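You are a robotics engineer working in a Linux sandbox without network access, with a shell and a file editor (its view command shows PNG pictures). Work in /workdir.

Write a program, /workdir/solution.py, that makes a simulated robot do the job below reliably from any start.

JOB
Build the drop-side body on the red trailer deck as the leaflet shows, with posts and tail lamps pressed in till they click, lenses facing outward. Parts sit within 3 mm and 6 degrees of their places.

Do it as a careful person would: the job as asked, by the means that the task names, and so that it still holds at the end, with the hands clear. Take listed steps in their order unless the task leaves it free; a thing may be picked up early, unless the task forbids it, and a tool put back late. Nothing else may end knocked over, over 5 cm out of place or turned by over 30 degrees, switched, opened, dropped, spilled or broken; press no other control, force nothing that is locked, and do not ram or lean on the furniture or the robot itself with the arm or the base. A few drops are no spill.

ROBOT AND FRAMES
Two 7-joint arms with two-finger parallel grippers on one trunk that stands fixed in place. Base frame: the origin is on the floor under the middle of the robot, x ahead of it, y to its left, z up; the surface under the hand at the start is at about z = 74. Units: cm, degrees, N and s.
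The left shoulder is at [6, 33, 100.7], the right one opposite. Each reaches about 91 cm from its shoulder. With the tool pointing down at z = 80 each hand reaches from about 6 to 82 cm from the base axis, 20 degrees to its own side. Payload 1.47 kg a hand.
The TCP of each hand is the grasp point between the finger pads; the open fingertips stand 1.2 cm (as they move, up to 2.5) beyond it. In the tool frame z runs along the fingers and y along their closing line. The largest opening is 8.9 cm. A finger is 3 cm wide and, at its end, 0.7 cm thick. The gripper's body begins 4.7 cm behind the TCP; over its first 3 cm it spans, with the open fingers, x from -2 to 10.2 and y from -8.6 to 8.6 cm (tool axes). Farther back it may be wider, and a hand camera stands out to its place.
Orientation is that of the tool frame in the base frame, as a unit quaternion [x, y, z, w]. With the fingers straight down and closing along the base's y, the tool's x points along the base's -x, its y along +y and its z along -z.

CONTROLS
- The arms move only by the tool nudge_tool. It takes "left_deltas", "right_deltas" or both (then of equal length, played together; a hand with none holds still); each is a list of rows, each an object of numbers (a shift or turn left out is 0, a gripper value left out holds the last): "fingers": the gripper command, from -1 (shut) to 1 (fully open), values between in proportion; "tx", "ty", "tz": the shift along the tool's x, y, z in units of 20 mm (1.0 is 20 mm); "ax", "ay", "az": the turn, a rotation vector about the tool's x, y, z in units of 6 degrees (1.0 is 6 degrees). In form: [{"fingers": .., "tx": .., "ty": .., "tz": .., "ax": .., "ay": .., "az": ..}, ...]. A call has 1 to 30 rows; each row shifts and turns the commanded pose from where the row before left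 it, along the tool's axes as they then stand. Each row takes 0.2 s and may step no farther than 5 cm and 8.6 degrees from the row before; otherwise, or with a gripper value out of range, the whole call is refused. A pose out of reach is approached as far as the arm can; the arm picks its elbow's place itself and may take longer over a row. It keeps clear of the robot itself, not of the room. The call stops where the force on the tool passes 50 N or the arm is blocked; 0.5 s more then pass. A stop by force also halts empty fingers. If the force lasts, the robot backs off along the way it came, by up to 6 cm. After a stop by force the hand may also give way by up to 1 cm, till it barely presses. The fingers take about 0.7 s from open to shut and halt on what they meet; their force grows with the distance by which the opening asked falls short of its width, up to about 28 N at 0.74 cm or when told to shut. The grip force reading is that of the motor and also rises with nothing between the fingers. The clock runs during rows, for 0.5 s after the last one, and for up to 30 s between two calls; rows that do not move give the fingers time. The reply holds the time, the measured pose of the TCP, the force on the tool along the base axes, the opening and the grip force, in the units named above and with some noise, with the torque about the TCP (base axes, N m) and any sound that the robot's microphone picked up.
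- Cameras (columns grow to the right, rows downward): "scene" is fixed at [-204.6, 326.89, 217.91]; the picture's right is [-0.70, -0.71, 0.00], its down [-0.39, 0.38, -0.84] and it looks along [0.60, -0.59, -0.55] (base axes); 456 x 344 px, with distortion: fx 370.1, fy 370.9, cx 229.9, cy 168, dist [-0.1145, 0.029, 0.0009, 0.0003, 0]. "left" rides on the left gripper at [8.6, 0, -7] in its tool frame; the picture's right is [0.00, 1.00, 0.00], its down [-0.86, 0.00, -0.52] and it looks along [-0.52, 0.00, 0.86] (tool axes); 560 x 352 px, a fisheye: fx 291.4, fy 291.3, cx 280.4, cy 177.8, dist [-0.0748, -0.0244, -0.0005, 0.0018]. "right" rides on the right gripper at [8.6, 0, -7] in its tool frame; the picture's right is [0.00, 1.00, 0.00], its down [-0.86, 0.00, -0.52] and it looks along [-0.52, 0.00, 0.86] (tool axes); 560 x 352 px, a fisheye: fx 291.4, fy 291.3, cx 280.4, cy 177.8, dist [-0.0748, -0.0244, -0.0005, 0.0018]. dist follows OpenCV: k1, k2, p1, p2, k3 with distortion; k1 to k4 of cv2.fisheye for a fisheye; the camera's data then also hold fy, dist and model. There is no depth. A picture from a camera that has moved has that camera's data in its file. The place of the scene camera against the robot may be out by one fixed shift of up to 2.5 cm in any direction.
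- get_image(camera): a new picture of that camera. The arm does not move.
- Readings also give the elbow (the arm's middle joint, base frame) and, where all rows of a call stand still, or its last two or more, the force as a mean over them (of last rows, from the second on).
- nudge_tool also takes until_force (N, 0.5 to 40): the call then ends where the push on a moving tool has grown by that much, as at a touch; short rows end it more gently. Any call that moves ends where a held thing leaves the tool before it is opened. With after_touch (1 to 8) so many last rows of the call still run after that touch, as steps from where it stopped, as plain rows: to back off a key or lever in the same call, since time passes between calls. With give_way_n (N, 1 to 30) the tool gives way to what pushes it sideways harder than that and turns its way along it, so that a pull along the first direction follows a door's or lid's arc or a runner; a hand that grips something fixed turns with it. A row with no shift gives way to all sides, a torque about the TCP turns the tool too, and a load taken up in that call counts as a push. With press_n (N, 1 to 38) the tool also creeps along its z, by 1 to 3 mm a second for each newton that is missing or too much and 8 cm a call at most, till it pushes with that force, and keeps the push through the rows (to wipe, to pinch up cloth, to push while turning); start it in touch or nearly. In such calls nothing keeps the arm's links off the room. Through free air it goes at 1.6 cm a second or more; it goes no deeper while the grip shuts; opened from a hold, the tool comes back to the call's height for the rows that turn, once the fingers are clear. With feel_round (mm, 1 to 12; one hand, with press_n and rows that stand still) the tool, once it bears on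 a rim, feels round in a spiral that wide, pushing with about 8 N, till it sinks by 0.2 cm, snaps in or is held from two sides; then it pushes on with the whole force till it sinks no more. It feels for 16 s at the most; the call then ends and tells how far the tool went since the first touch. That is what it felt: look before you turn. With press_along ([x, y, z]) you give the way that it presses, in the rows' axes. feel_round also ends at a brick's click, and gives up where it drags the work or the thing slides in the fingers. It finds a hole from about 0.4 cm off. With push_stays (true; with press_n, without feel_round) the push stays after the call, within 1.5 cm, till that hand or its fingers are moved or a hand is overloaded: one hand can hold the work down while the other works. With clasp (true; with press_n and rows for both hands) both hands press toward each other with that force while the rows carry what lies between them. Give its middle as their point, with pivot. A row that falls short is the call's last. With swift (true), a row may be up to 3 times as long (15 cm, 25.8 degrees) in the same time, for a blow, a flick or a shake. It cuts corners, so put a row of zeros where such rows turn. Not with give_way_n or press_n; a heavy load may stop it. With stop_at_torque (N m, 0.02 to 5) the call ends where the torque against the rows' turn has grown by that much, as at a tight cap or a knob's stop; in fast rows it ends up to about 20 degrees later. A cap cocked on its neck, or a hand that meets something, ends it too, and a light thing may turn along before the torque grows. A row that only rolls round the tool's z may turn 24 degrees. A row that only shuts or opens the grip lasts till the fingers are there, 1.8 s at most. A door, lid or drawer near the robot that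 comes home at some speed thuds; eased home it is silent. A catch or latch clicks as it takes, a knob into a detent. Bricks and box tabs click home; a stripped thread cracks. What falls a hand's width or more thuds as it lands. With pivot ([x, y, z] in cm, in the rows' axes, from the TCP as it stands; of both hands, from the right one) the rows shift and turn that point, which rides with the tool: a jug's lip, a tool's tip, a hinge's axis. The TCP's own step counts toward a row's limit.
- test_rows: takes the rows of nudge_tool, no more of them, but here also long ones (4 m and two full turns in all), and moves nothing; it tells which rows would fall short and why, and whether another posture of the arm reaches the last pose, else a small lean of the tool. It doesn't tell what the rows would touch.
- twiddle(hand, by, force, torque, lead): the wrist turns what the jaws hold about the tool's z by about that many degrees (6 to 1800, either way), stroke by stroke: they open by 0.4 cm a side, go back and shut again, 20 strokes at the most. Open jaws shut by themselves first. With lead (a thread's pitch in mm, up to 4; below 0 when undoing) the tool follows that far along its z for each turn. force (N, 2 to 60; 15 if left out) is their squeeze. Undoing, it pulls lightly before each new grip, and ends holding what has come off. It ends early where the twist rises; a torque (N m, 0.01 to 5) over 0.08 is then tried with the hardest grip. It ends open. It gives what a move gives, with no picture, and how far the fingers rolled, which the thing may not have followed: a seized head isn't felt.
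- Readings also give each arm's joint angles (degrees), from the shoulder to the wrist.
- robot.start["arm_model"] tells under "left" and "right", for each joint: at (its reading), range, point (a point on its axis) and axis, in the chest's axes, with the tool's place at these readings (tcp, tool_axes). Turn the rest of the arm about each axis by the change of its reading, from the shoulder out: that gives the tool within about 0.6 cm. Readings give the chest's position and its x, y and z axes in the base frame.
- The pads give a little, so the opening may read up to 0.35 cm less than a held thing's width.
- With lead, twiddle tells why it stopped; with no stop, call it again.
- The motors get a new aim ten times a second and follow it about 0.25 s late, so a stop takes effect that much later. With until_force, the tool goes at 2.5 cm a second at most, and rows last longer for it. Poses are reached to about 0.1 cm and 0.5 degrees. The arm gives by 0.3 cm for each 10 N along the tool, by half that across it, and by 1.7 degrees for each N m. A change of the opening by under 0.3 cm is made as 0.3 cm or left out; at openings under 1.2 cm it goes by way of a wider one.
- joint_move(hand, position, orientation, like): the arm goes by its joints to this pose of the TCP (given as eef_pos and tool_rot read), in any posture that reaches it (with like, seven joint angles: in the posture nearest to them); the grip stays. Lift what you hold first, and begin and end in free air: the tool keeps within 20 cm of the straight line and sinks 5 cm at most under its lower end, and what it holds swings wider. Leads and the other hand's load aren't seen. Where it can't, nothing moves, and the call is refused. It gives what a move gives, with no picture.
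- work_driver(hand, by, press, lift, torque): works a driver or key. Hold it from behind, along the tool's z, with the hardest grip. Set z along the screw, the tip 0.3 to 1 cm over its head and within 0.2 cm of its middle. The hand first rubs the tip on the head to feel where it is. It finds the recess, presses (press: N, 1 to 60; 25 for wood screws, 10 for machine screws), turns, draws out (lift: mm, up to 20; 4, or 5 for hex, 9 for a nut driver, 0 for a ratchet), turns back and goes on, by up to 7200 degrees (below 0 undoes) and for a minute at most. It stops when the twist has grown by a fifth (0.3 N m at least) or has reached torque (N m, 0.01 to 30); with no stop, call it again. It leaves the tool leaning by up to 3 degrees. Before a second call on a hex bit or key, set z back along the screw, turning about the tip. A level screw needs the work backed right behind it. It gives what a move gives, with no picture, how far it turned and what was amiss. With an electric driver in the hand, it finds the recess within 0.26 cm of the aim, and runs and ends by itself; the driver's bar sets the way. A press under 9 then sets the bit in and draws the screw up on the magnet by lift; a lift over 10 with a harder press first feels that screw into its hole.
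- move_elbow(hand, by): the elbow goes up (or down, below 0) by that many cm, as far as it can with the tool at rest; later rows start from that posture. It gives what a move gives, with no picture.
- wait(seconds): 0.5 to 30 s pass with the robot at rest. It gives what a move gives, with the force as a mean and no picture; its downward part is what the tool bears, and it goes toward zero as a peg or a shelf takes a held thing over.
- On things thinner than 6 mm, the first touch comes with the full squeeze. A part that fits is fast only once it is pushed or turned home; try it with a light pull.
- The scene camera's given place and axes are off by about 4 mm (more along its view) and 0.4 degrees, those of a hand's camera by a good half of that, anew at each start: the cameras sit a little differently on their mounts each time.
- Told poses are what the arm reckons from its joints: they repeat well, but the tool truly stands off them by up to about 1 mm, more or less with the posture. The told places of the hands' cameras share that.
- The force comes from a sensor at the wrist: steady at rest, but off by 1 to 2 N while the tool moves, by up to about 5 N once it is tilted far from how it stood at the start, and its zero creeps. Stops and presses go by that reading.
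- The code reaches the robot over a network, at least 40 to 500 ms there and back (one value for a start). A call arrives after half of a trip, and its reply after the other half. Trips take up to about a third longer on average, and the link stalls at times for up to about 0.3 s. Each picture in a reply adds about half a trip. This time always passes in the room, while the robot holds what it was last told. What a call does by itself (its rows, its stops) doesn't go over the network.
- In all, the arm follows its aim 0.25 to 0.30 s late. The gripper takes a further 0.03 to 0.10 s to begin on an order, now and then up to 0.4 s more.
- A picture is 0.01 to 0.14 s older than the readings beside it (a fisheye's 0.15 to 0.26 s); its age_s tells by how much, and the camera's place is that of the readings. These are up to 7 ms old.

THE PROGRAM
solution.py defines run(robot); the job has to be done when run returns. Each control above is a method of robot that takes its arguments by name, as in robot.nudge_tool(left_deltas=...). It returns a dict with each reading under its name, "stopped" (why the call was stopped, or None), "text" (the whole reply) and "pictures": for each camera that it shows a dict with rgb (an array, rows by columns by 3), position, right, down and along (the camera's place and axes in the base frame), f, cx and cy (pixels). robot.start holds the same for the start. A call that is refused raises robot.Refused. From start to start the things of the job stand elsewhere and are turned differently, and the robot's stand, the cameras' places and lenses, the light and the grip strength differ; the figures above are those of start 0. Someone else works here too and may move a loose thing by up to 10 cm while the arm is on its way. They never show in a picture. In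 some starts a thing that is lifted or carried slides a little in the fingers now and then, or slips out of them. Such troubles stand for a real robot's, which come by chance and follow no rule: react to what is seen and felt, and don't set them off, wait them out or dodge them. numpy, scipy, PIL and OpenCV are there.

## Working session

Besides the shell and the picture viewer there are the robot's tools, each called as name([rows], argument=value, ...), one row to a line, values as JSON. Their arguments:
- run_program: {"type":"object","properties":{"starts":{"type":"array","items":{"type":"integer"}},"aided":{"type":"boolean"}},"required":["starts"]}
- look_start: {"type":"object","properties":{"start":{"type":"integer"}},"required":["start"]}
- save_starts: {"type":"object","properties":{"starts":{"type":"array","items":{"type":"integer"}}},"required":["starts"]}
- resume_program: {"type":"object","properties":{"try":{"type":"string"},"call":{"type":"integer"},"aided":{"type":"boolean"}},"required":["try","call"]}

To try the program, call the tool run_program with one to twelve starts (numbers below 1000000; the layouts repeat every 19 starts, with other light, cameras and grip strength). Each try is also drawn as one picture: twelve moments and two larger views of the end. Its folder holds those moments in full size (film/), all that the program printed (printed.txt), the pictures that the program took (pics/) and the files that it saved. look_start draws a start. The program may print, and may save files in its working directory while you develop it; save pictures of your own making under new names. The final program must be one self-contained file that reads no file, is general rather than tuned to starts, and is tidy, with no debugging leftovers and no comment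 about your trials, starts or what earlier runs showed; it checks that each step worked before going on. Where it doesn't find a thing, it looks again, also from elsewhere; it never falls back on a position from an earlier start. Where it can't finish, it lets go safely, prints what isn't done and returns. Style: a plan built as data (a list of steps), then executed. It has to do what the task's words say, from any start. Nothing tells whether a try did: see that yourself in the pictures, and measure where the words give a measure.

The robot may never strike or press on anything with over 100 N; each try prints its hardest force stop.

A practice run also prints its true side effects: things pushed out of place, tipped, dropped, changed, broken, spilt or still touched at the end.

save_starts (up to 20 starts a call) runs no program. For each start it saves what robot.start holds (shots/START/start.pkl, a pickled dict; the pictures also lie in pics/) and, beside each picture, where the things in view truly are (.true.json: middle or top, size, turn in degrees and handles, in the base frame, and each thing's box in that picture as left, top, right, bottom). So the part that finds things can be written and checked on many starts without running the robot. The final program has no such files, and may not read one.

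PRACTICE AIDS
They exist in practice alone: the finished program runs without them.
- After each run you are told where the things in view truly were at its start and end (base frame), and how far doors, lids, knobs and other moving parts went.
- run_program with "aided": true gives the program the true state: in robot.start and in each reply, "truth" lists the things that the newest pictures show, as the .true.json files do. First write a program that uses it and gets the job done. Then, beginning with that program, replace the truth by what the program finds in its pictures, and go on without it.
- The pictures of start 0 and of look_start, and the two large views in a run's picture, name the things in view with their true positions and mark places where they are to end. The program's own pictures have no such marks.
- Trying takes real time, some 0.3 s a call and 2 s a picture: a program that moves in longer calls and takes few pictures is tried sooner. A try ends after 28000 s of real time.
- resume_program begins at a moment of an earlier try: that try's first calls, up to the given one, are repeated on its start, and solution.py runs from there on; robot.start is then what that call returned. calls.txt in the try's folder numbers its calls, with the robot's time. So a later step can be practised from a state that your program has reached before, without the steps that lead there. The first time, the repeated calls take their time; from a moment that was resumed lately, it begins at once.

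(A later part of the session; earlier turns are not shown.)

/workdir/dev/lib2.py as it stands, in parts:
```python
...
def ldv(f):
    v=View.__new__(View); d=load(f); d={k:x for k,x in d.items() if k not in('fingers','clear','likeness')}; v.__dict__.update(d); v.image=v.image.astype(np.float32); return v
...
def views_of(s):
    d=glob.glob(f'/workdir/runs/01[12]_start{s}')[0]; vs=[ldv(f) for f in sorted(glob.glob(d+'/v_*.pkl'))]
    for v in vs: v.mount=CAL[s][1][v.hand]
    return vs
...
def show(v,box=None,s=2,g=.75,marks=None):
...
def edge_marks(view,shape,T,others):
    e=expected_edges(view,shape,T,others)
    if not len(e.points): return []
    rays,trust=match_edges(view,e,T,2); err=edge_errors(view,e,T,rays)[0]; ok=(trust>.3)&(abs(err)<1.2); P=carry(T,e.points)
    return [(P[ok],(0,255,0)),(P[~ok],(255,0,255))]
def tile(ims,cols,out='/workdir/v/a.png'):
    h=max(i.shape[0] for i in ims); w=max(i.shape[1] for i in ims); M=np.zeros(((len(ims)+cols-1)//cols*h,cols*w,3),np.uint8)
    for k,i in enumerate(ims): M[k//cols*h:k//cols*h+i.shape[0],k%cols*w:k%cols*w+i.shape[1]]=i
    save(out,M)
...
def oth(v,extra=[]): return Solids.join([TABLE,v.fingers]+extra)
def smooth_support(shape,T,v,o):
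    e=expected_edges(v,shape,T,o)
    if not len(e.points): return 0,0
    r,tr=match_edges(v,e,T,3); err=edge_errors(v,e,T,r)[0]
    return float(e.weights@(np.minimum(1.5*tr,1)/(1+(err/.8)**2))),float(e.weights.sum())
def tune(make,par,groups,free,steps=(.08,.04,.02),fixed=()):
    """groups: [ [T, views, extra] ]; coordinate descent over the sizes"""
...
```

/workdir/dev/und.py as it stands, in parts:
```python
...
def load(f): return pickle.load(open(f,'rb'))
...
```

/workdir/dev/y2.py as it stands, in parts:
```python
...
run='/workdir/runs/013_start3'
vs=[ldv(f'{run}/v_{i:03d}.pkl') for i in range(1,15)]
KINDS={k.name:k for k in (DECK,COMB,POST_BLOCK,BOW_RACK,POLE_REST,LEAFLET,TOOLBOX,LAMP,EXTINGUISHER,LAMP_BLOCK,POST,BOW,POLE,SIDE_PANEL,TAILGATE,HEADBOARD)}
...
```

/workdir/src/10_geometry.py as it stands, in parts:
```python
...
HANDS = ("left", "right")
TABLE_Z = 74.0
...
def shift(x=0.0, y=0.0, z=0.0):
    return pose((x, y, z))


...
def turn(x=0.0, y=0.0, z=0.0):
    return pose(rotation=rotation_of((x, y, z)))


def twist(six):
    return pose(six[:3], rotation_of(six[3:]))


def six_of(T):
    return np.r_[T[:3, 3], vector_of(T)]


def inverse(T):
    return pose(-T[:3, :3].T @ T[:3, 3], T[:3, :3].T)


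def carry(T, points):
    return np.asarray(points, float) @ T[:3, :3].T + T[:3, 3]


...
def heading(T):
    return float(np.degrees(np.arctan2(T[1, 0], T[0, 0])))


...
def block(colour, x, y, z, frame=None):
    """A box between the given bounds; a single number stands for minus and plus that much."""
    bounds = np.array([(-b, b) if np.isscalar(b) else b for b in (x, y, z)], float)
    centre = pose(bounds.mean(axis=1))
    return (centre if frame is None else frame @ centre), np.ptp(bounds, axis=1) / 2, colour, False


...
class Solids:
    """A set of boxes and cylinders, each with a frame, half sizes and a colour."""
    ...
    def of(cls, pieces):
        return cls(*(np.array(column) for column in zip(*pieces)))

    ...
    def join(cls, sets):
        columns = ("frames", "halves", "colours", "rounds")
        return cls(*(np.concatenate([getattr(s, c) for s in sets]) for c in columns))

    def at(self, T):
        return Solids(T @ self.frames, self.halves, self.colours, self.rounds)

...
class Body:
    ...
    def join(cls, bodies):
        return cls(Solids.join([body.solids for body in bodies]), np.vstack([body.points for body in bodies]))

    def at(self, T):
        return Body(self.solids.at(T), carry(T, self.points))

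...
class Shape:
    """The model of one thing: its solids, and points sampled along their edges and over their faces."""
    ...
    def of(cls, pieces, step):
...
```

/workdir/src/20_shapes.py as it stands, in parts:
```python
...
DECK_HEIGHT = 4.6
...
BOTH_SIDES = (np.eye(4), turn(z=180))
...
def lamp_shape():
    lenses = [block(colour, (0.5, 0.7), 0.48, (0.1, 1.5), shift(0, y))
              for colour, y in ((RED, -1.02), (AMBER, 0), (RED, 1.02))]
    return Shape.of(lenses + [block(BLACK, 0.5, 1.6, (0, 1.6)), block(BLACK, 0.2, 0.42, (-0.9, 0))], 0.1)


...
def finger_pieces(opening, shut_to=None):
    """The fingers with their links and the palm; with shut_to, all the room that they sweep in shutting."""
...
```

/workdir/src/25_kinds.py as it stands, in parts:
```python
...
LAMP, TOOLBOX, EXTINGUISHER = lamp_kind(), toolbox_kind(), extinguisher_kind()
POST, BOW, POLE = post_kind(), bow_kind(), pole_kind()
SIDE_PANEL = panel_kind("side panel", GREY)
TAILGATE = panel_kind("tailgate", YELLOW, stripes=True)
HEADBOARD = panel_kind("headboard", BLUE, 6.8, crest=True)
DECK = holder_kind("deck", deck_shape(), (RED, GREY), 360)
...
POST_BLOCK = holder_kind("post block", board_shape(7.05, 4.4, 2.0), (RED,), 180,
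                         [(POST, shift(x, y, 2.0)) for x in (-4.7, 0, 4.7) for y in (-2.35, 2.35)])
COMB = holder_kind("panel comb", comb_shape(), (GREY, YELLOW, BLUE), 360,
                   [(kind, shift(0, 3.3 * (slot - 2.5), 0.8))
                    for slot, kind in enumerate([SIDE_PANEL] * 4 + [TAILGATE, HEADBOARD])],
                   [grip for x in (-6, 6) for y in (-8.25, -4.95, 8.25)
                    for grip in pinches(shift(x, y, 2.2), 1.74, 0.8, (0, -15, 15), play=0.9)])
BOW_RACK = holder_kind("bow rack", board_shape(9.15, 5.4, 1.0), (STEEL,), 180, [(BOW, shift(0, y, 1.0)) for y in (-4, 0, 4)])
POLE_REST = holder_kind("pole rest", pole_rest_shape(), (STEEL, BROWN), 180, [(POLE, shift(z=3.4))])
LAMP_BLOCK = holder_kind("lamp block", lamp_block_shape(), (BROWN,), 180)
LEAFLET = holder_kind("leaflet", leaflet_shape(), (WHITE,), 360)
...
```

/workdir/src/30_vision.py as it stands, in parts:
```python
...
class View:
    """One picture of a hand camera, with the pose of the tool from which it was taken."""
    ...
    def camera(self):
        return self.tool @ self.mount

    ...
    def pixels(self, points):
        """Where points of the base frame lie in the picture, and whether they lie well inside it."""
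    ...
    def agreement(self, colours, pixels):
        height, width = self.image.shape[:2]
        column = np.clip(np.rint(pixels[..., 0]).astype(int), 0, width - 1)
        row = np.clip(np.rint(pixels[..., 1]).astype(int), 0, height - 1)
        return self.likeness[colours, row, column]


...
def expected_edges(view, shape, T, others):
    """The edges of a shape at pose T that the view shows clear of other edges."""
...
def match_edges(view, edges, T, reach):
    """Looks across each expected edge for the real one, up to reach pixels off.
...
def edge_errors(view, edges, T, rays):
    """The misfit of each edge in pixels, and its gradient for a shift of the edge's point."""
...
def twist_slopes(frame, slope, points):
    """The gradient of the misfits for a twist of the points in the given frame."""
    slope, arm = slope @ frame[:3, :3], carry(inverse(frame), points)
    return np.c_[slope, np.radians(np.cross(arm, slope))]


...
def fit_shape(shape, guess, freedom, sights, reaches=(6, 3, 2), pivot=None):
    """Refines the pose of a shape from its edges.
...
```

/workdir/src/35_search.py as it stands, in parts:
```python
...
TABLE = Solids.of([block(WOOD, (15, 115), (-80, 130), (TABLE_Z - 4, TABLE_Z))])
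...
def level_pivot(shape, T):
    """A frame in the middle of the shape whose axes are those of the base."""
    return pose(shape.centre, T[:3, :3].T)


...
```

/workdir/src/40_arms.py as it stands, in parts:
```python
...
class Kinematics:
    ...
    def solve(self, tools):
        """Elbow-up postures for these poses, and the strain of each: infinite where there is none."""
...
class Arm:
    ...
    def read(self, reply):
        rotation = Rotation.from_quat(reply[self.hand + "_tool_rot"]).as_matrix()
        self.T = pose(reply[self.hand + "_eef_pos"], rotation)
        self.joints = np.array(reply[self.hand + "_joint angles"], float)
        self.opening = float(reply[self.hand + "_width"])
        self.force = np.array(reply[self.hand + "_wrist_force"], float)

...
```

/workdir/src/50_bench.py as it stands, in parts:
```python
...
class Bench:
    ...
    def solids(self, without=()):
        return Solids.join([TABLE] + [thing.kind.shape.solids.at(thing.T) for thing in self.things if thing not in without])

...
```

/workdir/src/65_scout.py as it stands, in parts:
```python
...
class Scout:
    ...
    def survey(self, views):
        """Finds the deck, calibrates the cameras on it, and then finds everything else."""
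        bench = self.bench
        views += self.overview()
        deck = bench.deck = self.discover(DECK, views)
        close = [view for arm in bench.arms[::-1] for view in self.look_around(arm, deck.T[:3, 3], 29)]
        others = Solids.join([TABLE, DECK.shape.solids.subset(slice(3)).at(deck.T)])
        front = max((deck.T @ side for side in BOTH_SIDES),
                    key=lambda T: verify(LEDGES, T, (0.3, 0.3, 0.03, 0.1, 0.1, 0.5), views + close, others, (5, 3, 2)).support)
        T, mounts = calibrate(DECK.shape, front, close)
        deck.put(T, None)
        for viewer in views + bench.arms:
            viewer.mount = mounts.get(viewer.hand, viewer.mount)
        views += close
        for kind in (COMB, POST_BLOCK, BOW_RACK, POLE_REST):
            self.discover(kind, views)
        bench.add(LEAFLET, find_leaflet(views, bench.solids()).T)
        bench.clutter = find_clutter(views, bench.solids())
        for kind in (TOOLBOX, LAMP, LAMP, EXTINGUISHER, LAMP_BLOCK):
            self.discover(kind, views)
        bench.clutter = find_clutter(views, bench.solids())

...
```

```bash
cd /workdir && sed -n 28,130p runs/014_start3/log.txt
```

```text
   #27 look l 012
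  search panel comb 0.56 [68.23 20.44 74.00 0.42 -0.41 -91.24]
  search post block 0.64 [74.32 -39.86 73.96 0.03 -0.03 61.06]
  search bow rack 0.71 [52.28 -43.75 73.94 -0.11 -0.21 111.60]
  search pole rest 0.61 [74.48 -10.56 73.96 0.01 -0.06 86.15]
  search toolbox 0.76 [53.89 32.26 73.97 -0.00 -0.00 76.48]
  search tail lamp 0.43 [67.01 3.34 74.50 32.38 -85.71 32.38]
  search tail lamp 0.34 [60.13 42.79 74.49 -17.04 -88.83 -17.04]
  search fire extinguisher 0.15 [67.30 37.43 74.00 -0.00 0.00 -0.00]
   #28 t73 l swing [63.77 37.60 91.74] e [-0.04 -0.00 -0.02] 0.3 F [ 0. -0.  0.] w8.88  
   #29 look l 013
   #30 t77 l swing [66.98 35.84 92.01] e [-0.01 0.04 -0.02] 0.2 F [-1.  0. -1.] w8.88  
   #31 look l 014
  search fire extinguisher 0.18 [67.24 37.37 74.00 0.00 -0.00 -0.00]
  search lamp block 0.81 [54.32 23.11 73.99 0.01 -0.00 -0.06]
== resume at 31
TAKE tail lamp left lean 15 at [60.13 42.79 74.50] real 71
   #32 t83 l fing3.7 [66.98 35.84 92.02] e [-0.01 0.04 -0.01] 0.3 F [-1.  0. -1.] w3.64  
   #33 t85 l swing [57.33 41.77 89.86] e [-0.03 -0.02 0.02] 0.4 F [-0. -0. -0.] w3.64  
   #34 t88 l slide u7 [57.29 41.79 84.76] e [-0.07 -0.00 -0.04] 0.2 F [-0. -0. -1.] w3.64  
   #35 look l 015
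  fit tail lamp [0.12 -0.05 -0.00 -0.00 -0.00 -1.41] 0.83 39
   #36 t92 l slide u7 [59.93 42.94 77.02] e [-0.03 -0.00 0.05] 0.3 F [-0. -0. -0.] w3.64  
   #37 t93 l fing0.0 [59.93 42.94 77.03] e [-0.03 -0.00 0.06] 0.3 F [-0. -0. -0.] w2.64  
   #38 t94 l slide [59.93 42.98 79.98] e [-0.03 0.04 0.01] 0.3 F [-0.  0. -1.] w2.64  
REST tail lamp left lean 15 at [45.54 3.70 79.14] real 80
   #39 t96 l slide [59.93 42.91 89.99] e [-0.03 -0.03 -0.05] 0.2 F [ 0. -0. -1.] w2.64  
   #40 t98 l swing [45.16 3.77 90.07] e [-0.03 0.01 0.04] 0.2 F [-0.  0. -1.] w2.64  
   #41 t102 l slide u7 [45.16 3.77 84.14] e [-0.03 0.01 -0.03] 0.2 F [-0.  0. -1.] w2.64  
   #42 look l 016
  fit tail lamp [-0.12 0.00 -0.14 -0.00 -0.84 0.00] 0.56 58
   #43 t105 l slide u2.5 [45.16 3.79 81.60] e [-0.03 -0.01 0.16] 0.3 F [-0.  0. -0.] w2.64 stopped in row 11 (left): UF 
   #44 t106 l fing3.7 [45.16 3.79 81.60] e [-0.03 -0.01 -0.00] 0.3 F [-0.  0. -0.] w3.64  
   #45 t108 l slide [43.20 2.51 89.36] e [0.01 0.04 -0.06] 0.4 F [-0.  0. -1.] w3.64  
TAKE tail lamp left lean 0 at [45.54 3.70 79.14] real 89
   #46 t109 l fing4.8 [43.21 2.49 89.39] e [0.02 0.02 -0.03] 0.4 F [-0.  0. -0.] w4.76  
   #47 t112 l swing [44.36 3.68 89.39] e [-0.05 -0.02 0.02] 0.2 F [ 0.  0. -0.] w4.76  
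   #48 t113 l slide u7 [44.39 3.69 89.28] e [-0.02 -0.01 0.06] 0.1 F [-0.  0. -0.] w4.76  
   #49 look l 017
  fit tail lamp [-0.06 -0.13 0.00 -0.00 -0.00 -1.27] 0.66 36
   #50 t118 l slide u7 [46.34 3.60 81.27] e [-0.00 0.06 0.05] 0.3 F [-0.  0.  0.] w4.76  
   #51 t119 l fing0.0 [46.33 3.59 81.28] e [-0.01 0.05 0.06] 0.3 F [-0.  0.  0.] w3.40  
   #52 t121 l slide [46.35 3.53 84.23] e [0.01 -0.01 0.01] 0.3 F [ 0. -0. -0.] w3.40  
OFFER tail lamp left lean 43 at [42.00 0.19 84.38] real 96
   #53 t122 l slide [46.36 3.55 89.73] e [0.02 0.01 0.05] 0.3 F [ 0.  0. -0.] w3.40  
   #54 t124 l swing [42.01 2.23 90.58] e [0.01 -0.04 -0.06] 0.1 F [0. 0. 0.] w3.40  
   #55 t127 l slide u7 [42.01 2.34 85.38] e [0.01 0.07 0.04] 0.1 F [0. 1. 0.] w3.40  
   #56 look l 018
  fit tail lamp [-0.04 0.00 -0.05 -0.00 -0.82 -0.00] 0.41 54
TAKE tail lamp right lean 47 at [42.00 0.19 84.38] real 101
   #57 t129 r fing4.8 [27.00 -40.00 107.99] e [0.00 0.00 -0.01] 0.2 F [-0.  0. -0.] w4.80  
   #58 t132 r swing [39.96 -5.83 93.02] e [-0.05 0.05 -0.04] 0.2 F [ 1.  0. -0.] w4.80  
   #59 look r 019
  fit tail lamp [-0.09 0.10 0.00 -0.01 0.01 0.23] 0.63 50
   #60 t136 r slide u7 [41.83 -2.24 86.56] e [-0.08 0.04 -0.02] 0.4 F [1. 0. 0.] w4.80  
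   #61 t137 r fing0.0 [41.90 -2.26 86.59] e [-0.01 0.02 0.01] 0.4 F [2. 0. 0.] w3.40  
   #62 t138 l fing4.8 [42.00 2.33 85.35] e [0.00 0.06 0.01] 0.2 F [1. 0. 0.] w4.80  
   #63 t140 l slide [39.97 5.68 91.91] e [-0.03 0.01 -0.10] 0.1 F [1. 0. 0.] w4.80  
   #64 t143 l swing [26.98 40.00 108.05] e [-0.02 0.00 0.05] 0.2 F [ 0. -0. -0.] w4.80  
SEAT tail lamp right lean 0 at [51.16 15.47 78.60] real 111
   #65 t144 r slide [41.85 -2.25 89.94] e [-0.06 0.03 -0.08] 0.3 F [-0.  1. -0.] w3.40  
   #66 t147 r swing [51.15 15.53 91.23] e [-0.01 0.04 -0.00] 0.3 F [ 0.  0. -1.] w3.40  
   #67 t150 r slide u7 [51.15 15.48 84.56] e [-0.01 -0.01 -0.07] 0.4 F [-0.  0. -1.] w3.40  
   #68 look r 020
  fit tail lamp [-0.01 -0.00 -0.12 0.01 3.66 -0.00] 0.73 63
  fit deck [-0.12 -0.06 -0.01 0.01 0.00 -0.06] 0.85 320
   #69 t152 r slide [51.07 15.40 83.22] e [0.03 -0.03 0.02] 0.3 F [-0. -0. -0.] w3.40  
   #70 t153 r slide u5 [51.05 15.39 82.85] e [0.01 -0.04 1.65] 0.3 F [-1. -0.  0.] w3.40 stopped in row 4 (right): UF 
   #71 t157 r slide p8 [51.03 15.30 82.26] e [-0.01 -0.13 -0.59] 0.2 F [ 0. -1.  1.] w3.40 stopped in row 4 (right): it sank and bears again, or is held from two sides; cp is now the measured one 
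  inserted False [-0.01 -0.13 0.46]
   #72 t158 r slide [51.02 15.35 84.43] e [-0.01 0.05 -0.07] 0.1 F [-0.  0. -1.] w3.40  
   #73 t159 r slide u7 [51.03 15.48 84.44] e [-0.01 0.05 -0.06] 0.2 F [ 0.  0. -1.] w3.40  
   #74 look r 021
  fit tail lamp [-0.01 -0.00 -0.02 0.01 1.05 -0.01] 0.63 63
  fit deck [0.01 -0.00 -0.02 0.01 -0.00 0.02] 0.84 345
   #75 t160 r slide [51.04 15.43 83.15] e [-0.00 0.01 -0.03] 0.5 F [-0.  0. -0.] w3.40  
   #76 t162 r slide u5 [51.02 15.43 82.90] e [-0.02 0.01 1.72] 0.5 F [-0. -0.  0.] w3.40 stopped in row 3 (right): UF 
   #77 t166 r slide p8 [51.01 15.28 82.25] e [-0.03 -0.14 -0.64] 0.4 F [-0. -0.  2.] w3.40 stopped in row 4 (right): it sank and bears again, or is held from two sides; cp is now the measured one 
  inserted False [-0.03 -0.14 0.47]
   #78 t168 r slide [51.03 15.32 84.36] e [0.02 0.04 -0.12] 0.0 F [-0. -0. -1.] w3.40  
   #79 t168 r slide u7 [51.05 15.47 84.44] e [0.01 0.05 -0.04] 0.2 F [-0.  0. -0.] w3.40  
   #80 look r 022
  fit tail lamp [-0.01 0.00 -0.05 0.00 1.50 -0.00] 0.59 65
  fit deck [-0.02 -0.02 -0.02 0.01 -0.00 0.02] 0.86 349
   #81 t170 r slide [51.03 15.42 83.14] e [0.00 0.02 -0.01] 0.4 F [ 0.  0. -0.] w3.40  
   #82 t171 r slide u5 [51.02 15.40 82.86] e [-0.01 -0.00 1.71] 0.4 F [-0.  0. -1.] w3.40 stopped in row 3 (right): UF 
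   #83 t175 r slide p8 [51.05 15.28 82.22] e [0.02 -0.12 -0.64] 0.5 F [-0.  0.  0.] w3.40 stopped in row 4 (right): it sank and bears again, or is held from two sides; cp is now the measured one 
  inserted False [0.02 -0.12 0.47]
   #84 t176 r slide [51.07 15.32 84.45] e [0.02 0.04 0.00] 0.1 F [-0.  0. -1.] w3.40  
  TROUBLE the tail lamp does not go in
== resume at 84
SEAT tail lamp right lean 0 at [51.03 15.38 78.56] real 136
   #85 t178 r slide u7 [50.98 15.40 84.40] e [-0.05 -0.00 -0.05] 0.2 F [-0.  0. -1.] w3.40  
   #86 look r 023
  fit tail lamp [-0.00 0.00 -0.08 -0.01 2.29 0.00] 0.64 65
  fit deck [0.00 -0.01 0.03 0.00 0.02 0.02] 0.84 349
   #87 t179 r slide [51.08 15.39 83.07] e [0.05 -0.01 -0.08] 0.1 F [ 0.  0. -0.] w3.40  
   #88 t180 r slide u5 [51.04 15.38 82.78] e [0.01 -0.02 1.63] 0.1 F [-0. -0. -0.] w3.40 stopped in row 4 (right): UF 
   #89 t185 r slide p8 [51.07 15.25 82.21] e [0.04 -0.15 -0.57] 0.9 F [-0.  0.  0.] w3.40 stopped in row 4 (right): it sank and bears again, or is held from two sides; cp is now the measured one 
  inserted False [0.04 -0.15 0.46]
   #90 t187 r slide [51.15 15.30 84.43] e [0.08 0.05 -0.02] 0.0 F [-0.  0. -0.] w3.40  
   #91 t188 r slide u7 [51.07 15.38 84.50] e [0.04 -0.02 0.05] 0.2 F [-0.  0. -0.] w3.40  
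   #92 look r 024
```

```bash
cd /workdir/dev && cat > y3.py <<'EOF'
from lib2 import *
KINDS={k.name:k for k in (DECK,COMB,POST_BLOCK,BOW_RACK,POLE_REST,LEAFLET,TOOLBOX,LAMP,EXTINGUISHER,LAMP_BLOCK,POST,BOW,POLE,SIDE_PANEL,TAILGATE,HEADBOARD)}
run='/workdir/runs/'+sys.argv[1]; kind=KINDS[sys.argv[2]]; ims=[]; S=int(sys.argv[3])
for i in map(int,sys.argv[4:]):
    v=ldv(f'{run}/v_{i:03d}.pkl')
    T=min([T for n,T,p in v.things if n==kind.name],key=lambda T:np.linalg.norm(T[:3,3]-v.tool[:3,3]))
    o=Solids.join([TABLE,v.fingers]+[KINDS[n].shape.solids.at(t) for n,t,p in v.things if t is not T])
    box=(carry(T,kind.shape.centre),520//S,400//S)
    ims.append(show(v,box,S,marks=edge_marks(v,kind.shape,T,o)))
tile(ims,3)
EOF
OMP_NUM_THREADS=1 python y3.py 014_start3 "tail lamp" 4 15 16 17 18 19 20
```

```text
(no output)
```

View /workdir/v/a.png

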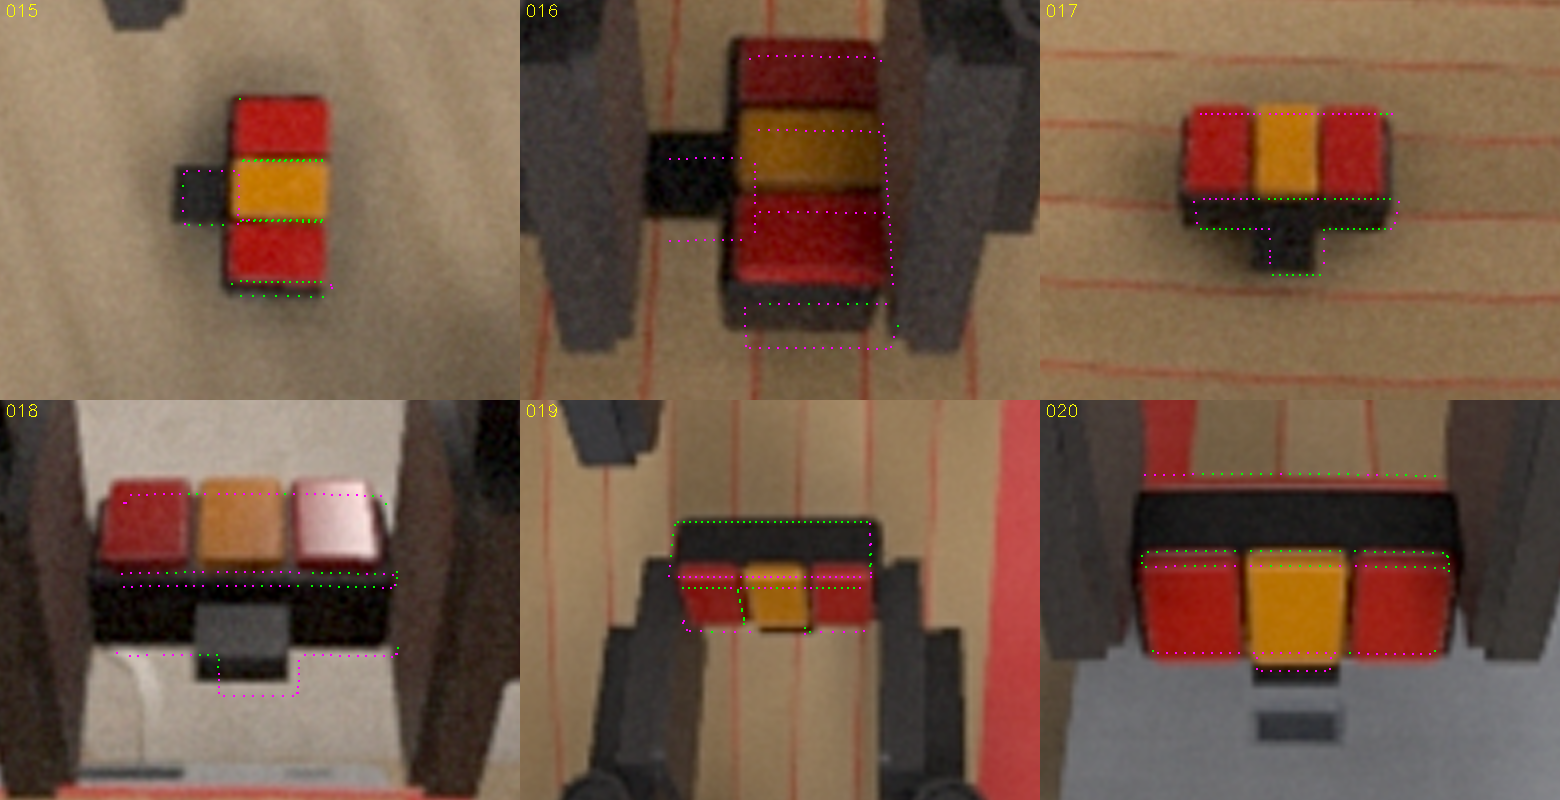

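```bash
cd /workdir/dev && cat > y4.py <<'EOF'
from lib2 import *
KINDS={k.name:k for k in (DECK,COMB,POST_BLOCK,BOW_RACK,POLE_REST,LEAFLET,TOOLBOX,LAMP,EXTINGUISHER,LAMP_BLOCK,POST,BOW,POLE,SIDE_PANEL,TAILGATE,HEADBOARD)}
run='/workdir/runs/014_start3'; groups=[]
for i in (15,16,17,18,19,20,21):
    v=ldv(f'{run}/v_{i:03d}.pkl')
    T=min([T for n,T,p in v.things if n=='tail lamp'],key=lambda T:np.linalg.norm(T[:3,3]-v.tool[:3,3]))
    groups.append([T,[v],[KINDS[n].shape.solids.at(t) for n,t,p in v.things if t is not T]+[Solids.of(finger_pieces(v.partner[1])).at(v.partner[0])]])
def make(W,H,t,lt,lw,lp,l0,l1,pt,pw,ph):
    lenses=[block(c,(t,t+lt),lw,(l0,l1),shift(0,y)) for c,y in((RED,-lp),(AMBER,0),(RED,lp))]
    return Shape.of(lenses+[block(BLACK,t,W,(0,H)),block(BLACK,pt,pw,(-ph,0))],0.1),np.eye(4)
par=dict(W=1.7,H=1.66,t=.5,lt=.2,lw=.48,lp=1.07,l0=.1,l1=1.56,pt=.22,pw=.48,ph=1.0)
for g in groups:
    S,_=make(**par); f=fit_shape(S,g[0],(.3,.3,.3,3,3,3),[(v,oth(v,g[2])) for v in g[1]],(8,5,3,2),level_pivot(S,g[0])); g[0]=f.T
S=tune(make,par,groups,(.2,.2,.2,2,2,2),steps=(.06,.03,.015),fixed=('W',))
ims=[]
for g in groups:
    v=g[1][0]; T=g[3]; T0=min([T for n,T,p in v.things if n=='tail lamp'],key=lambda T:np.linalg.norm(T[:3,3]-v.tool[:3,3]))
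    print(v.name,six_of(inverse(T0)@T),'in tool',six_of(inverse(v.tool)@T)[:3],T[:3,3])
    ims.append(show(v,(carry(T,S.centre),130,100),4,marks=edge_marks(v,S,T,oth(v,g[2]))))
tile(ims[:6],3)
EOF
OMP_NUM_THREADS=1 python y4.py
```

```text
start 0.592
0.697 {'W': 1.7, 'H': 1.54, 't': 0.5, 'lt': 0.2, 'lw': 0.48, 'lp': 1.07, 'l0': 0.04, 'l1': 1.56, 'pt': 0.16, 'pw': 0.48, 'ph': 1.0}
0.721 {'W': 1.7, 'H': 1.54, 't': 0.47, 'lt': 0.2, 'lw': 0.48, 'lp': 1.04, 'l0': 0.04, 'l1': 1.56, 'pt': 0.16, 'pw': 0.48, 'ph': 1.0}
0.730 {'W': 1.7, 'H': 1.54, 't': 0.47, 'lt': 0.185, 'lw': 0.48, 'lp': 1.04, 'l0': 0.04, 'l1': 1.56, 'pt': 0.16, 'pw': 0.495, 'ph': 1.015}
015 [-0.02 -0.05 -0.04 -1.21 -0.22  0.71] in tool [-1.02  2.36 10.37] [60.16 42.73 74.48]
016 [-0.1  -0.36 -0.12 -1.77 -0.75  0.87] in tool [-1.1   0.47  2.42] [45.62  3.43 81.5 ]
017 [ 0.03 -0.2   0.12 -1.34 -0.18  0.23] in tool [ 0.91  0.37 10.11] [45.42  3.49 79.13]
018 [ 0.3  -0.16 -0.15 -1.05  0.23  0.37] in tool [-0.7   0.16  1.88] [42.15  0.63 84.38]
019 [-0.13  0.09 -0.03  0.23 -1.67 -0.04] in tool [-2.19  1.98 10.47] [41.92  0.17 84.24]
020 [ 0.11  0.01 -0.01  0.26 -2.09 -0.07] in tool [ 0.08 -0.01  3.34] [51.11 15.53 81.24]
021 [-0.13  0.01 -0.2   0.04  0.33  0.32] in tool [ 0.06 -0.01  3.41] [51.02 15.27 81.01]
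```

View /workdir/v/a.png

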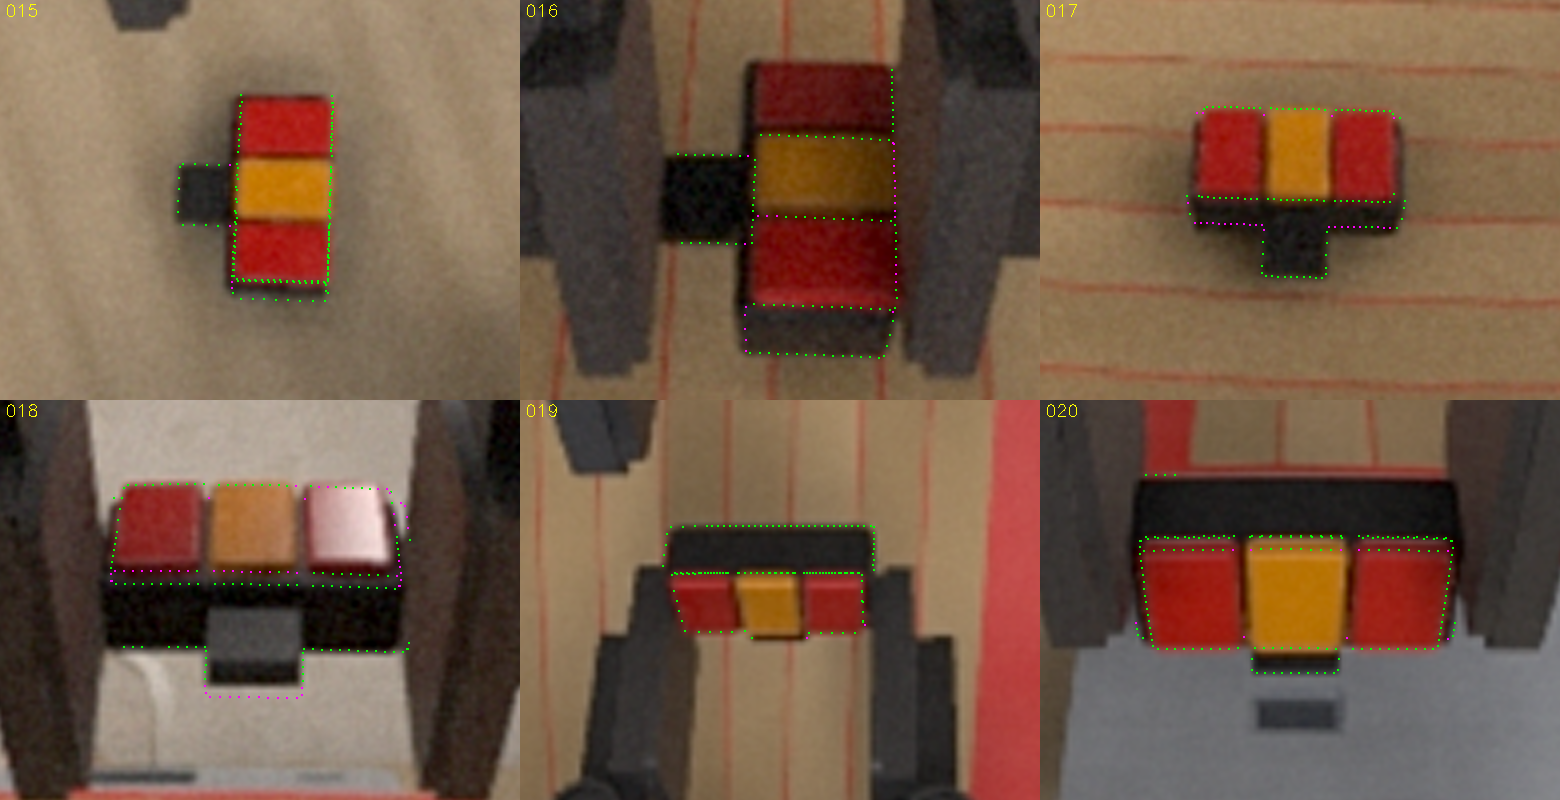

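```bash
cd /workdir/dev && cat > y5.py <<'EOF'
from lib2 import *
import os
if not os.path.exists('fing.pkl'):
    out=[]
    for s in range(19):
        vs=views_of(s)
        for h in HANDS:
            v=[v for v in vs if v.hand==h]
            # choose the view with the most plain wood round the tips
            def sc(v):
                P=carry(v.tool,[(x,y,z) for x in(-2,0,2) for y in(-6,-3.5,3.5,6) for z in (1.5,2.5)]); return v.agreement(WOOD,v.pixels(P)[0]).mean()
            b=max(v,key=sc); b.__dict__.pop('likeness'); b.name=f'{s}{h[0]}'; b.image=b.image.astype(np.float16); out.append({k:x for k,x in b.__dict__.items()})
    pickle.dump(out,open('fing.pkl','wb'))
vs=[]
for d in load('fing.pkl'):
    v=View.__new__(View); v.__dict__.update(d); v.image=v.image.astype(np.float32); vs.append(v)
if __name__=='__main__':
    S=Shape.of(finger_pieces(8.88)[:2],0.1); ims=[]
    for v in vs[:4]:
        for y in(4.8,-4.8): ims.append(show(v,(carry(v.tool,(0,y,0)),90,110),4,g=.5,marks=[(carry(v.tool,S.edge_points),(0,255,0))]))
    tile(ims,4)
EOF
OMP_NUM_THREADS=1 python y5.py
```

```text
(no output)
```

View /workdir/v/a.png

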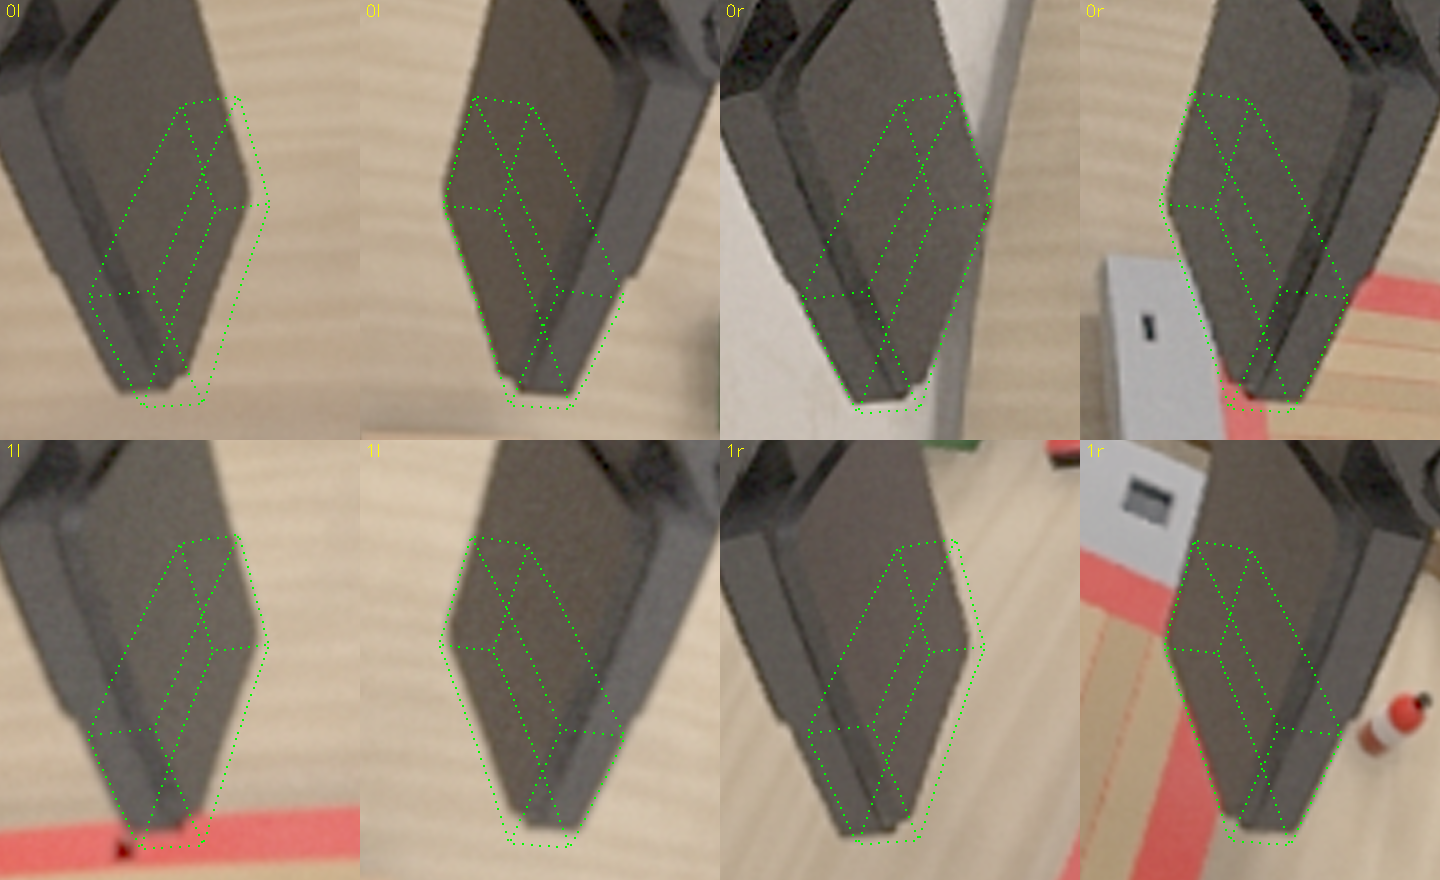

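```bash
cd /workdir/dev && cat > y6.py <<'EOF'
from y5 import *
def make(px,y0,pz,fx,y1,fz,y2):
    S=Shape.of([block(BLACK,px,(y0,y1),(-3.5,pz),s) for s in BOTH_SIDES]+[block(BLACK,fx,(y1,y2),(-3.5,fz),s) for s in BOTH_SIDES],0.1)
    return Shape(S.solids,S.edges[S.edges[:,2]>-0.3],S.faces)
par=dict(px=1.42,y0=4.46,pz=1.05,fx=1.48,y1=4.68,fz=1.15,y2=5.12)
S=make(**par); Ts=[fit_shape(S,v.tool,(.15,.15,.15,.001,.001,.3),[(v,TABLE)],(6,3,2)).T for v in vs]
def cost(par):
    S=make(**par); a=b=0; offs=[]
    for v,T in zip(vs,Ts):
        T=fit_shape(S,T,(.1,.1,.1,.001,.001,.3),[(v,TABLE)],(2,)).T; offs.append(six_of(inverse(v.tool)@T))
        x,y=smooth_support(S,T,v,TABLE); a+=x; b+=y
    offs=np.array(offs); m=offs.mean(0)[:3]
    return a/b-1.0*(m**2).sum()*5,a/b,offs
best=cost(par)[0]
for st in(.04,.02,.01):
    for k in par:
        for d in(st,-st):
            mv=False
            while True:
                q=dict(par); q[k]=round(par[k]+d,3); c=cost(q)[0]
                if c>best+.0005: best,par,mv=c,q,True
                else: break
            if mv: break
    c=cost(par); print(par,c[:2],c[2].mean(0),c[2].std(0),flush=True)
S=make(**par); ims=[]
for v,T in list(zip(vs,Ts))[:4]:
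    T=fit_shape(S,T,(.1,.1,.1,.001,.001,.3),[(v,TABLE)],(2,)).T
    for y in(4.8,-4.8): ims.append(show(v,(carry(v.tool,(0,y,0)),90,110),4,g=.5,marks=edge_marks(v,S,T,TABLE)))
tile(ims,4)
EOF
OMP_NUM_THREADS=1 python y6.py
```

```text
{'px': 1.38, 'y0': 4.42, 'pz': 1.01, 'fx': 1.56, 'y1': 4.68, 'fz': 0.95, 'y2': 5.12} (np.float64(0.7190362206581243), 0.7305312101726822) [ 0.01  0.05 -0.   -0.   -0.    0.01] [0.05 0.06 0.06 0.   0.   0.08]
{'px': 1.4, 'y0': 4.42, 'pz': 1.01, 'fx': 1.56, 'y1': 4.62, 'fz': 0.95, 'y2': 5.12} (np.float64(0.7516605841721937), 0.7640131038200381) [ 0.02  0.05 -0.   -0.   -0.    0.01] [0.05 0.06 0.06 0.   0.   0.08]
{'px': 1.4, 'y0': 4.41, 'pz': 1.01, 'fx': 1.56, 'y1': 4.61, 'fz': 0.95, 'y2': 5.12} (np.float64(0.7591680451007992), 0.7760848509416268) [ 0.03  0.05 -0.02 -0.   -0.    0.01] [0.05 0.06 0.06 0.   0.   0.08]
```

View /workdir/v/a.png

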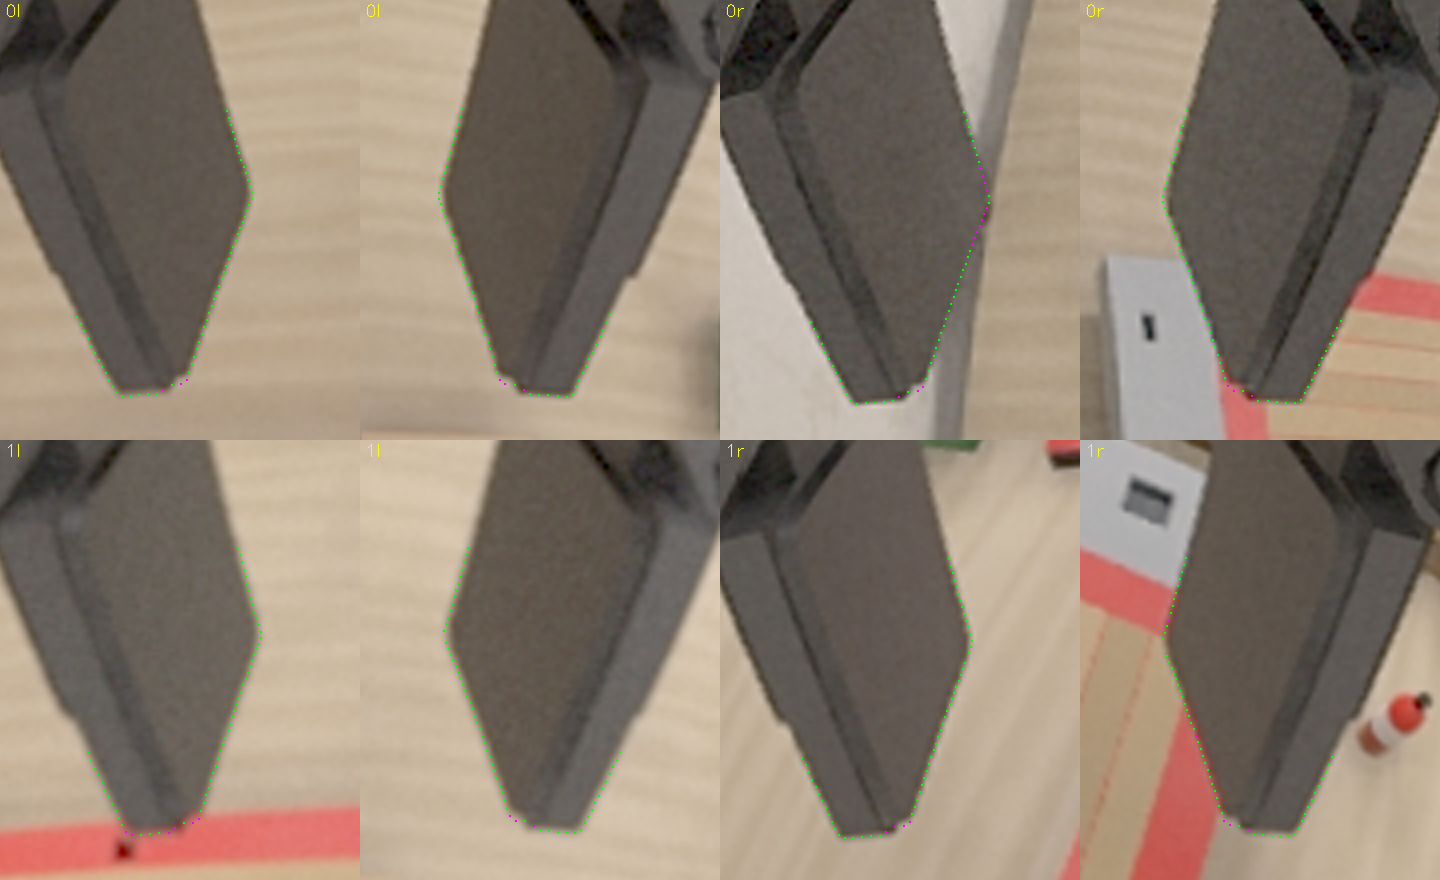

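```bash
cd /workdir && python - <<'EOF'
p='src/37_calibration.py'
open(p,'w').write('''

def fingertips_shape():
    """The ends of the fully open fingers, as the hand's own camera sees them."""
    shape = Shape.of([block(BLACK, 1.41, (4.41, 4.61), (-3.5, 1.0), side) for side in BOTH_SIDES]
                     + [block(BLACK, 1.58, (4.61, 5.12), (-3.5, 0.94), side) for side in BOTH_SIDES], 0.1)
    return Shape(shape.solids, shape.edges[shape.edges[:, 2] > -0.3], shape.faces)


def calibrate(T, views):
    """Finds the deck's pose and the true mounts of the cameras together, from views of the deck and the fingertips.

    The views are corrected in place.  Returns the deck's pose and the mount of each hand.
    """
    mounts, tips = {view.hand: view.mount for view in views}, fingertips_shape()
    hands, tools = list(mounts), [view.tool for view in views]
    T = guess = shift(T[0, 3], T[1, 3], TABLE_Z + DECK_HEIGHT) @ turn(z=heading(T))
    freedom = np.r_[1, 1, 0.03, 0.02, 0.02, 2, np.tile([0.2, 0.2, 0.4, 0.25, 0.25, 0.25], len(hands)),
                    np.full(6 * len(views), 0.05)]
    state = np.zeros((1 + len(hands) + len(views), 6))
    slots = [(1 + hands.index(view.hand), 1 + len(hands) + i) for i, view in enumerate(views)]
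    for reach in (12, 8, 5, 3, 2, 2):
        matched = []
        for view, slot in zip(views, slots):
            on_deck = expected_edges(view, DECK.shape, T, Solids.join([TABLE, view.fingers]))
            on_tips = expected_edges(view, tips, view.tool, TABLE)
            on_tips.after[on_tips.after == WOOD] = on_tips.before[on_tips.before == WOOD] = ANY
            matched += [(view, slot, edges, edges is on_deck) + match_edges(view, edges, place, reach)
                        for edges, place in ((on_deck, T), (on_tips, view.tool)) if len(edges.points)]
        rides = [inverse(view.tool) for view, *_ in matched]
        for scale in (0.5 * reach, 0.3 * reach):
            normal, pull = np.diag(freedom ** -2), -state.ravel() / freedom ** 2
            for view, (mount, tool), edges, of_deck, rays, trust in matched:
                error, slope, points = edge_errors(view, edges, T if of_deck else view.tool, rays)
                slopes = np.zeros((len(error),) + state.shape)
                slopes[:, mount] = -twist_slopes(view.camera, slope, points)
                if of_deck:
                    slopes[:, 0], slopes[:, tool] = twist_slopes(T, slope, points), -twist_slopes(view.tool, slope, points)
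                slopes, weight = slopes.reshape(len(error), -1), edges.weights * trust / (1 + (error / scale) ** 2) ** 2
                normal += slopes.T @ (slopes * weight[:, None])
                pull -= slopes.T @ (weight * error)
            state += np.linalg.solve(normal, pull).reshape(state.shape)
            T = guess @ twist(state[0])
            for view, told, (mount, tool) in zip(views, tools, slots):
                view.mount, view.tool = mounts[view.hand] @ twist(state[mount]), told @ twist(state[tool])
    return T, {view.hand: view.mount for view in views}
''')
EOF
grep -n "rays" src/37_calibration.py
```

```text
33:            for view, (mount, tool), edges, of_deck, rays, trust in matched:
34:                error, slope, points = edge_errors(view, edges, T if of_deck else view.tool, rays)
```

```bash
cd /workdir && python - <<'EOF'
p='src/37_calibration.py'; s=open(p).read()
s=s.replace('''            matched += [(view, slot, edges, edges is on_deck) + match_edges(view, edges, place, reach)
                        for edges, place in ((on_deck, T), (on_tips, view.tool)) if len(edges.points)]
        rides = [inverse(view.tool) for view, *_ in matched]
''','''            for edges, place in ((on_deck, T), (on_tips, view.tool)):
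                if len(edges.points):
                    rays, trust = match_edges(view, edges, place, reach)
                    matched.append((view, slot, edges, edges is on_deck, rays @ view.camera[:3, :3], trust))
''')
s=s.replace("edge_errors(view, edges, T if of_deck else view.tool, rays)","edge_errors(view, edges, T if of_deck else view.tool, rays @ view.camera[:3, :3].T)")
s=s.replace("            on_tips.after[on_tips.after == WOOD] = on_tips.before[on_tips.before == WOOD] = ANY\n","")
s=s.replace("expected_edges(view, tips, view.tool, TABLE)","expected_edges(view, tips, view.tool, TABLE)")
open(p,'w').write(s)
p='src/65_scout.py'; s=open(p).read()
s=s.replace("calibrate(DECK.shape, front, close)","calibrate(front, close)")
open(p,'w').write(s)
p='src/20_shapes.py'; s=open(p).read()
s=s.replace('''(0.5, 0.7), 0.48, (0.1, 1.5), shift(0, y))
              for colour, y in ((RED, -1.02), (AMBER, 0), (RED, 1.02))]
    return Shape.of(lenses + [block(BLACK, 0.5, 1.6, (0, 1.6)), block(BLACK, 0.2, 0.42, (-0.9, 0))], 0.1)''','''(0.5, 0.7), 0.48, (0.06, 1.56), shift(0, y))
              for colour, y in ((RED, -1.05), (AMBER, 0), (RED, 1.05))]
    return Shape.of(lenses + [block(BLACK, 0.5, 1.7, (0, 1.62)), block(BLACK, 0.19, 0.5, (-1.02, 0))], 0.1)''')
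open(p,'w').write(s)
EOF
ls runs/011_start3/; cat dev/x3.py | head -50; grep -l cal19 dev/*.py
```

```text
calls.txt
film
film.png
log.txt
pics
printed.txt
solution.py
v_calleft0.pkl
v_calleft1.pkl
v_calleft2.pkl
v_calleft3.pkl
v_calright0.pkl
v_calright1.pkl
v_calright2.pkl
v_calright3.pkl
v_startleft.pkl
v_startright.pkl
v_svleft0.pkl
v_svleft1.pkl
v_svright0.pkl
v_svright1.pkl

def gaze(arm, point, span, bearing, lean):
    R=turn(z=bearing)@turn(y=lean)@DOWN; cam=R@arm.mount
    return moved(R,np.asarray(point)-span*cam[:3,2]-cam[:3,3])
PARK={'left':shift(32,42,108)@turn(z=180)@DOWN,'right':shift(32,-42,108)@turn(z=180)@DOWN}
def run(robot):
    A={h:Arm(robot,h) for h in HANDS}; D=deck_shape(); views=[]; t0=time.time()
    for h,a in A.items():
        v=View(h,robot.start['pictures'][h],a.tool,a.mount,a.balance); v.name='start'+h; views.append(v)
        d=dict(v.__dict__); d['image']=v.image.astype(np.float16); pickle.dump(d,open(f'v_start{h}.pkl','wb'))
    for h,sg in (('right',-1),('left',1)):
        a=A[h]
        for i,(x,y,b,l) in enumerate(((58,8,180,31),(66,40,180,22))):
            g=gaze(a,(x,sg*y,74),44,b,l); log(h,a.swing(g),a.joints); views.append(snap(a,f'sv{h}{i}'))
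        log(a.swing(PARK[h]),a.joints)
    fits=search(ColourMap(views),D,[(shift(0,0,78.6),360)],(RED,GREY),TABLE); TD=fits[0].T; log([round(f.merit,2) for f in fits])
    cal=[]
    for h,sg in (('right',-1),('left',1)):
        a=A[h]; toward=a.kinematics.shoulder-TD[:3,3]; az=np.degrees(np.arctan2(toward[1],toward[0]))
        for i,(b,l) in enumerate(((az+90,25),(az,31),(az-90,25),(az-150,10))):
            for pull in range(0,40,3):
                g=gaze(a,TD[:3,3]+pull*unit(toward*(1,1,0)),29,b,l)
                if a.kinematics.solve(g)[1][0]<15 and g[0,3]<72: break
            log(h,pull,g[:3,3],a.swing(g),a.joints); cal.append(snap(a,f'cal{h}{i}'))
        log(a.swing(PARK[h]))
    T,M=calibrate(D,TD,cal); log(six_of(T),[six_of(inverse(A[h].told_mount)@M[h]) for h in HANDS])
    print('time %.0f'%(time.time()-t0))
dev/lib2.py
dev/t9.py
```

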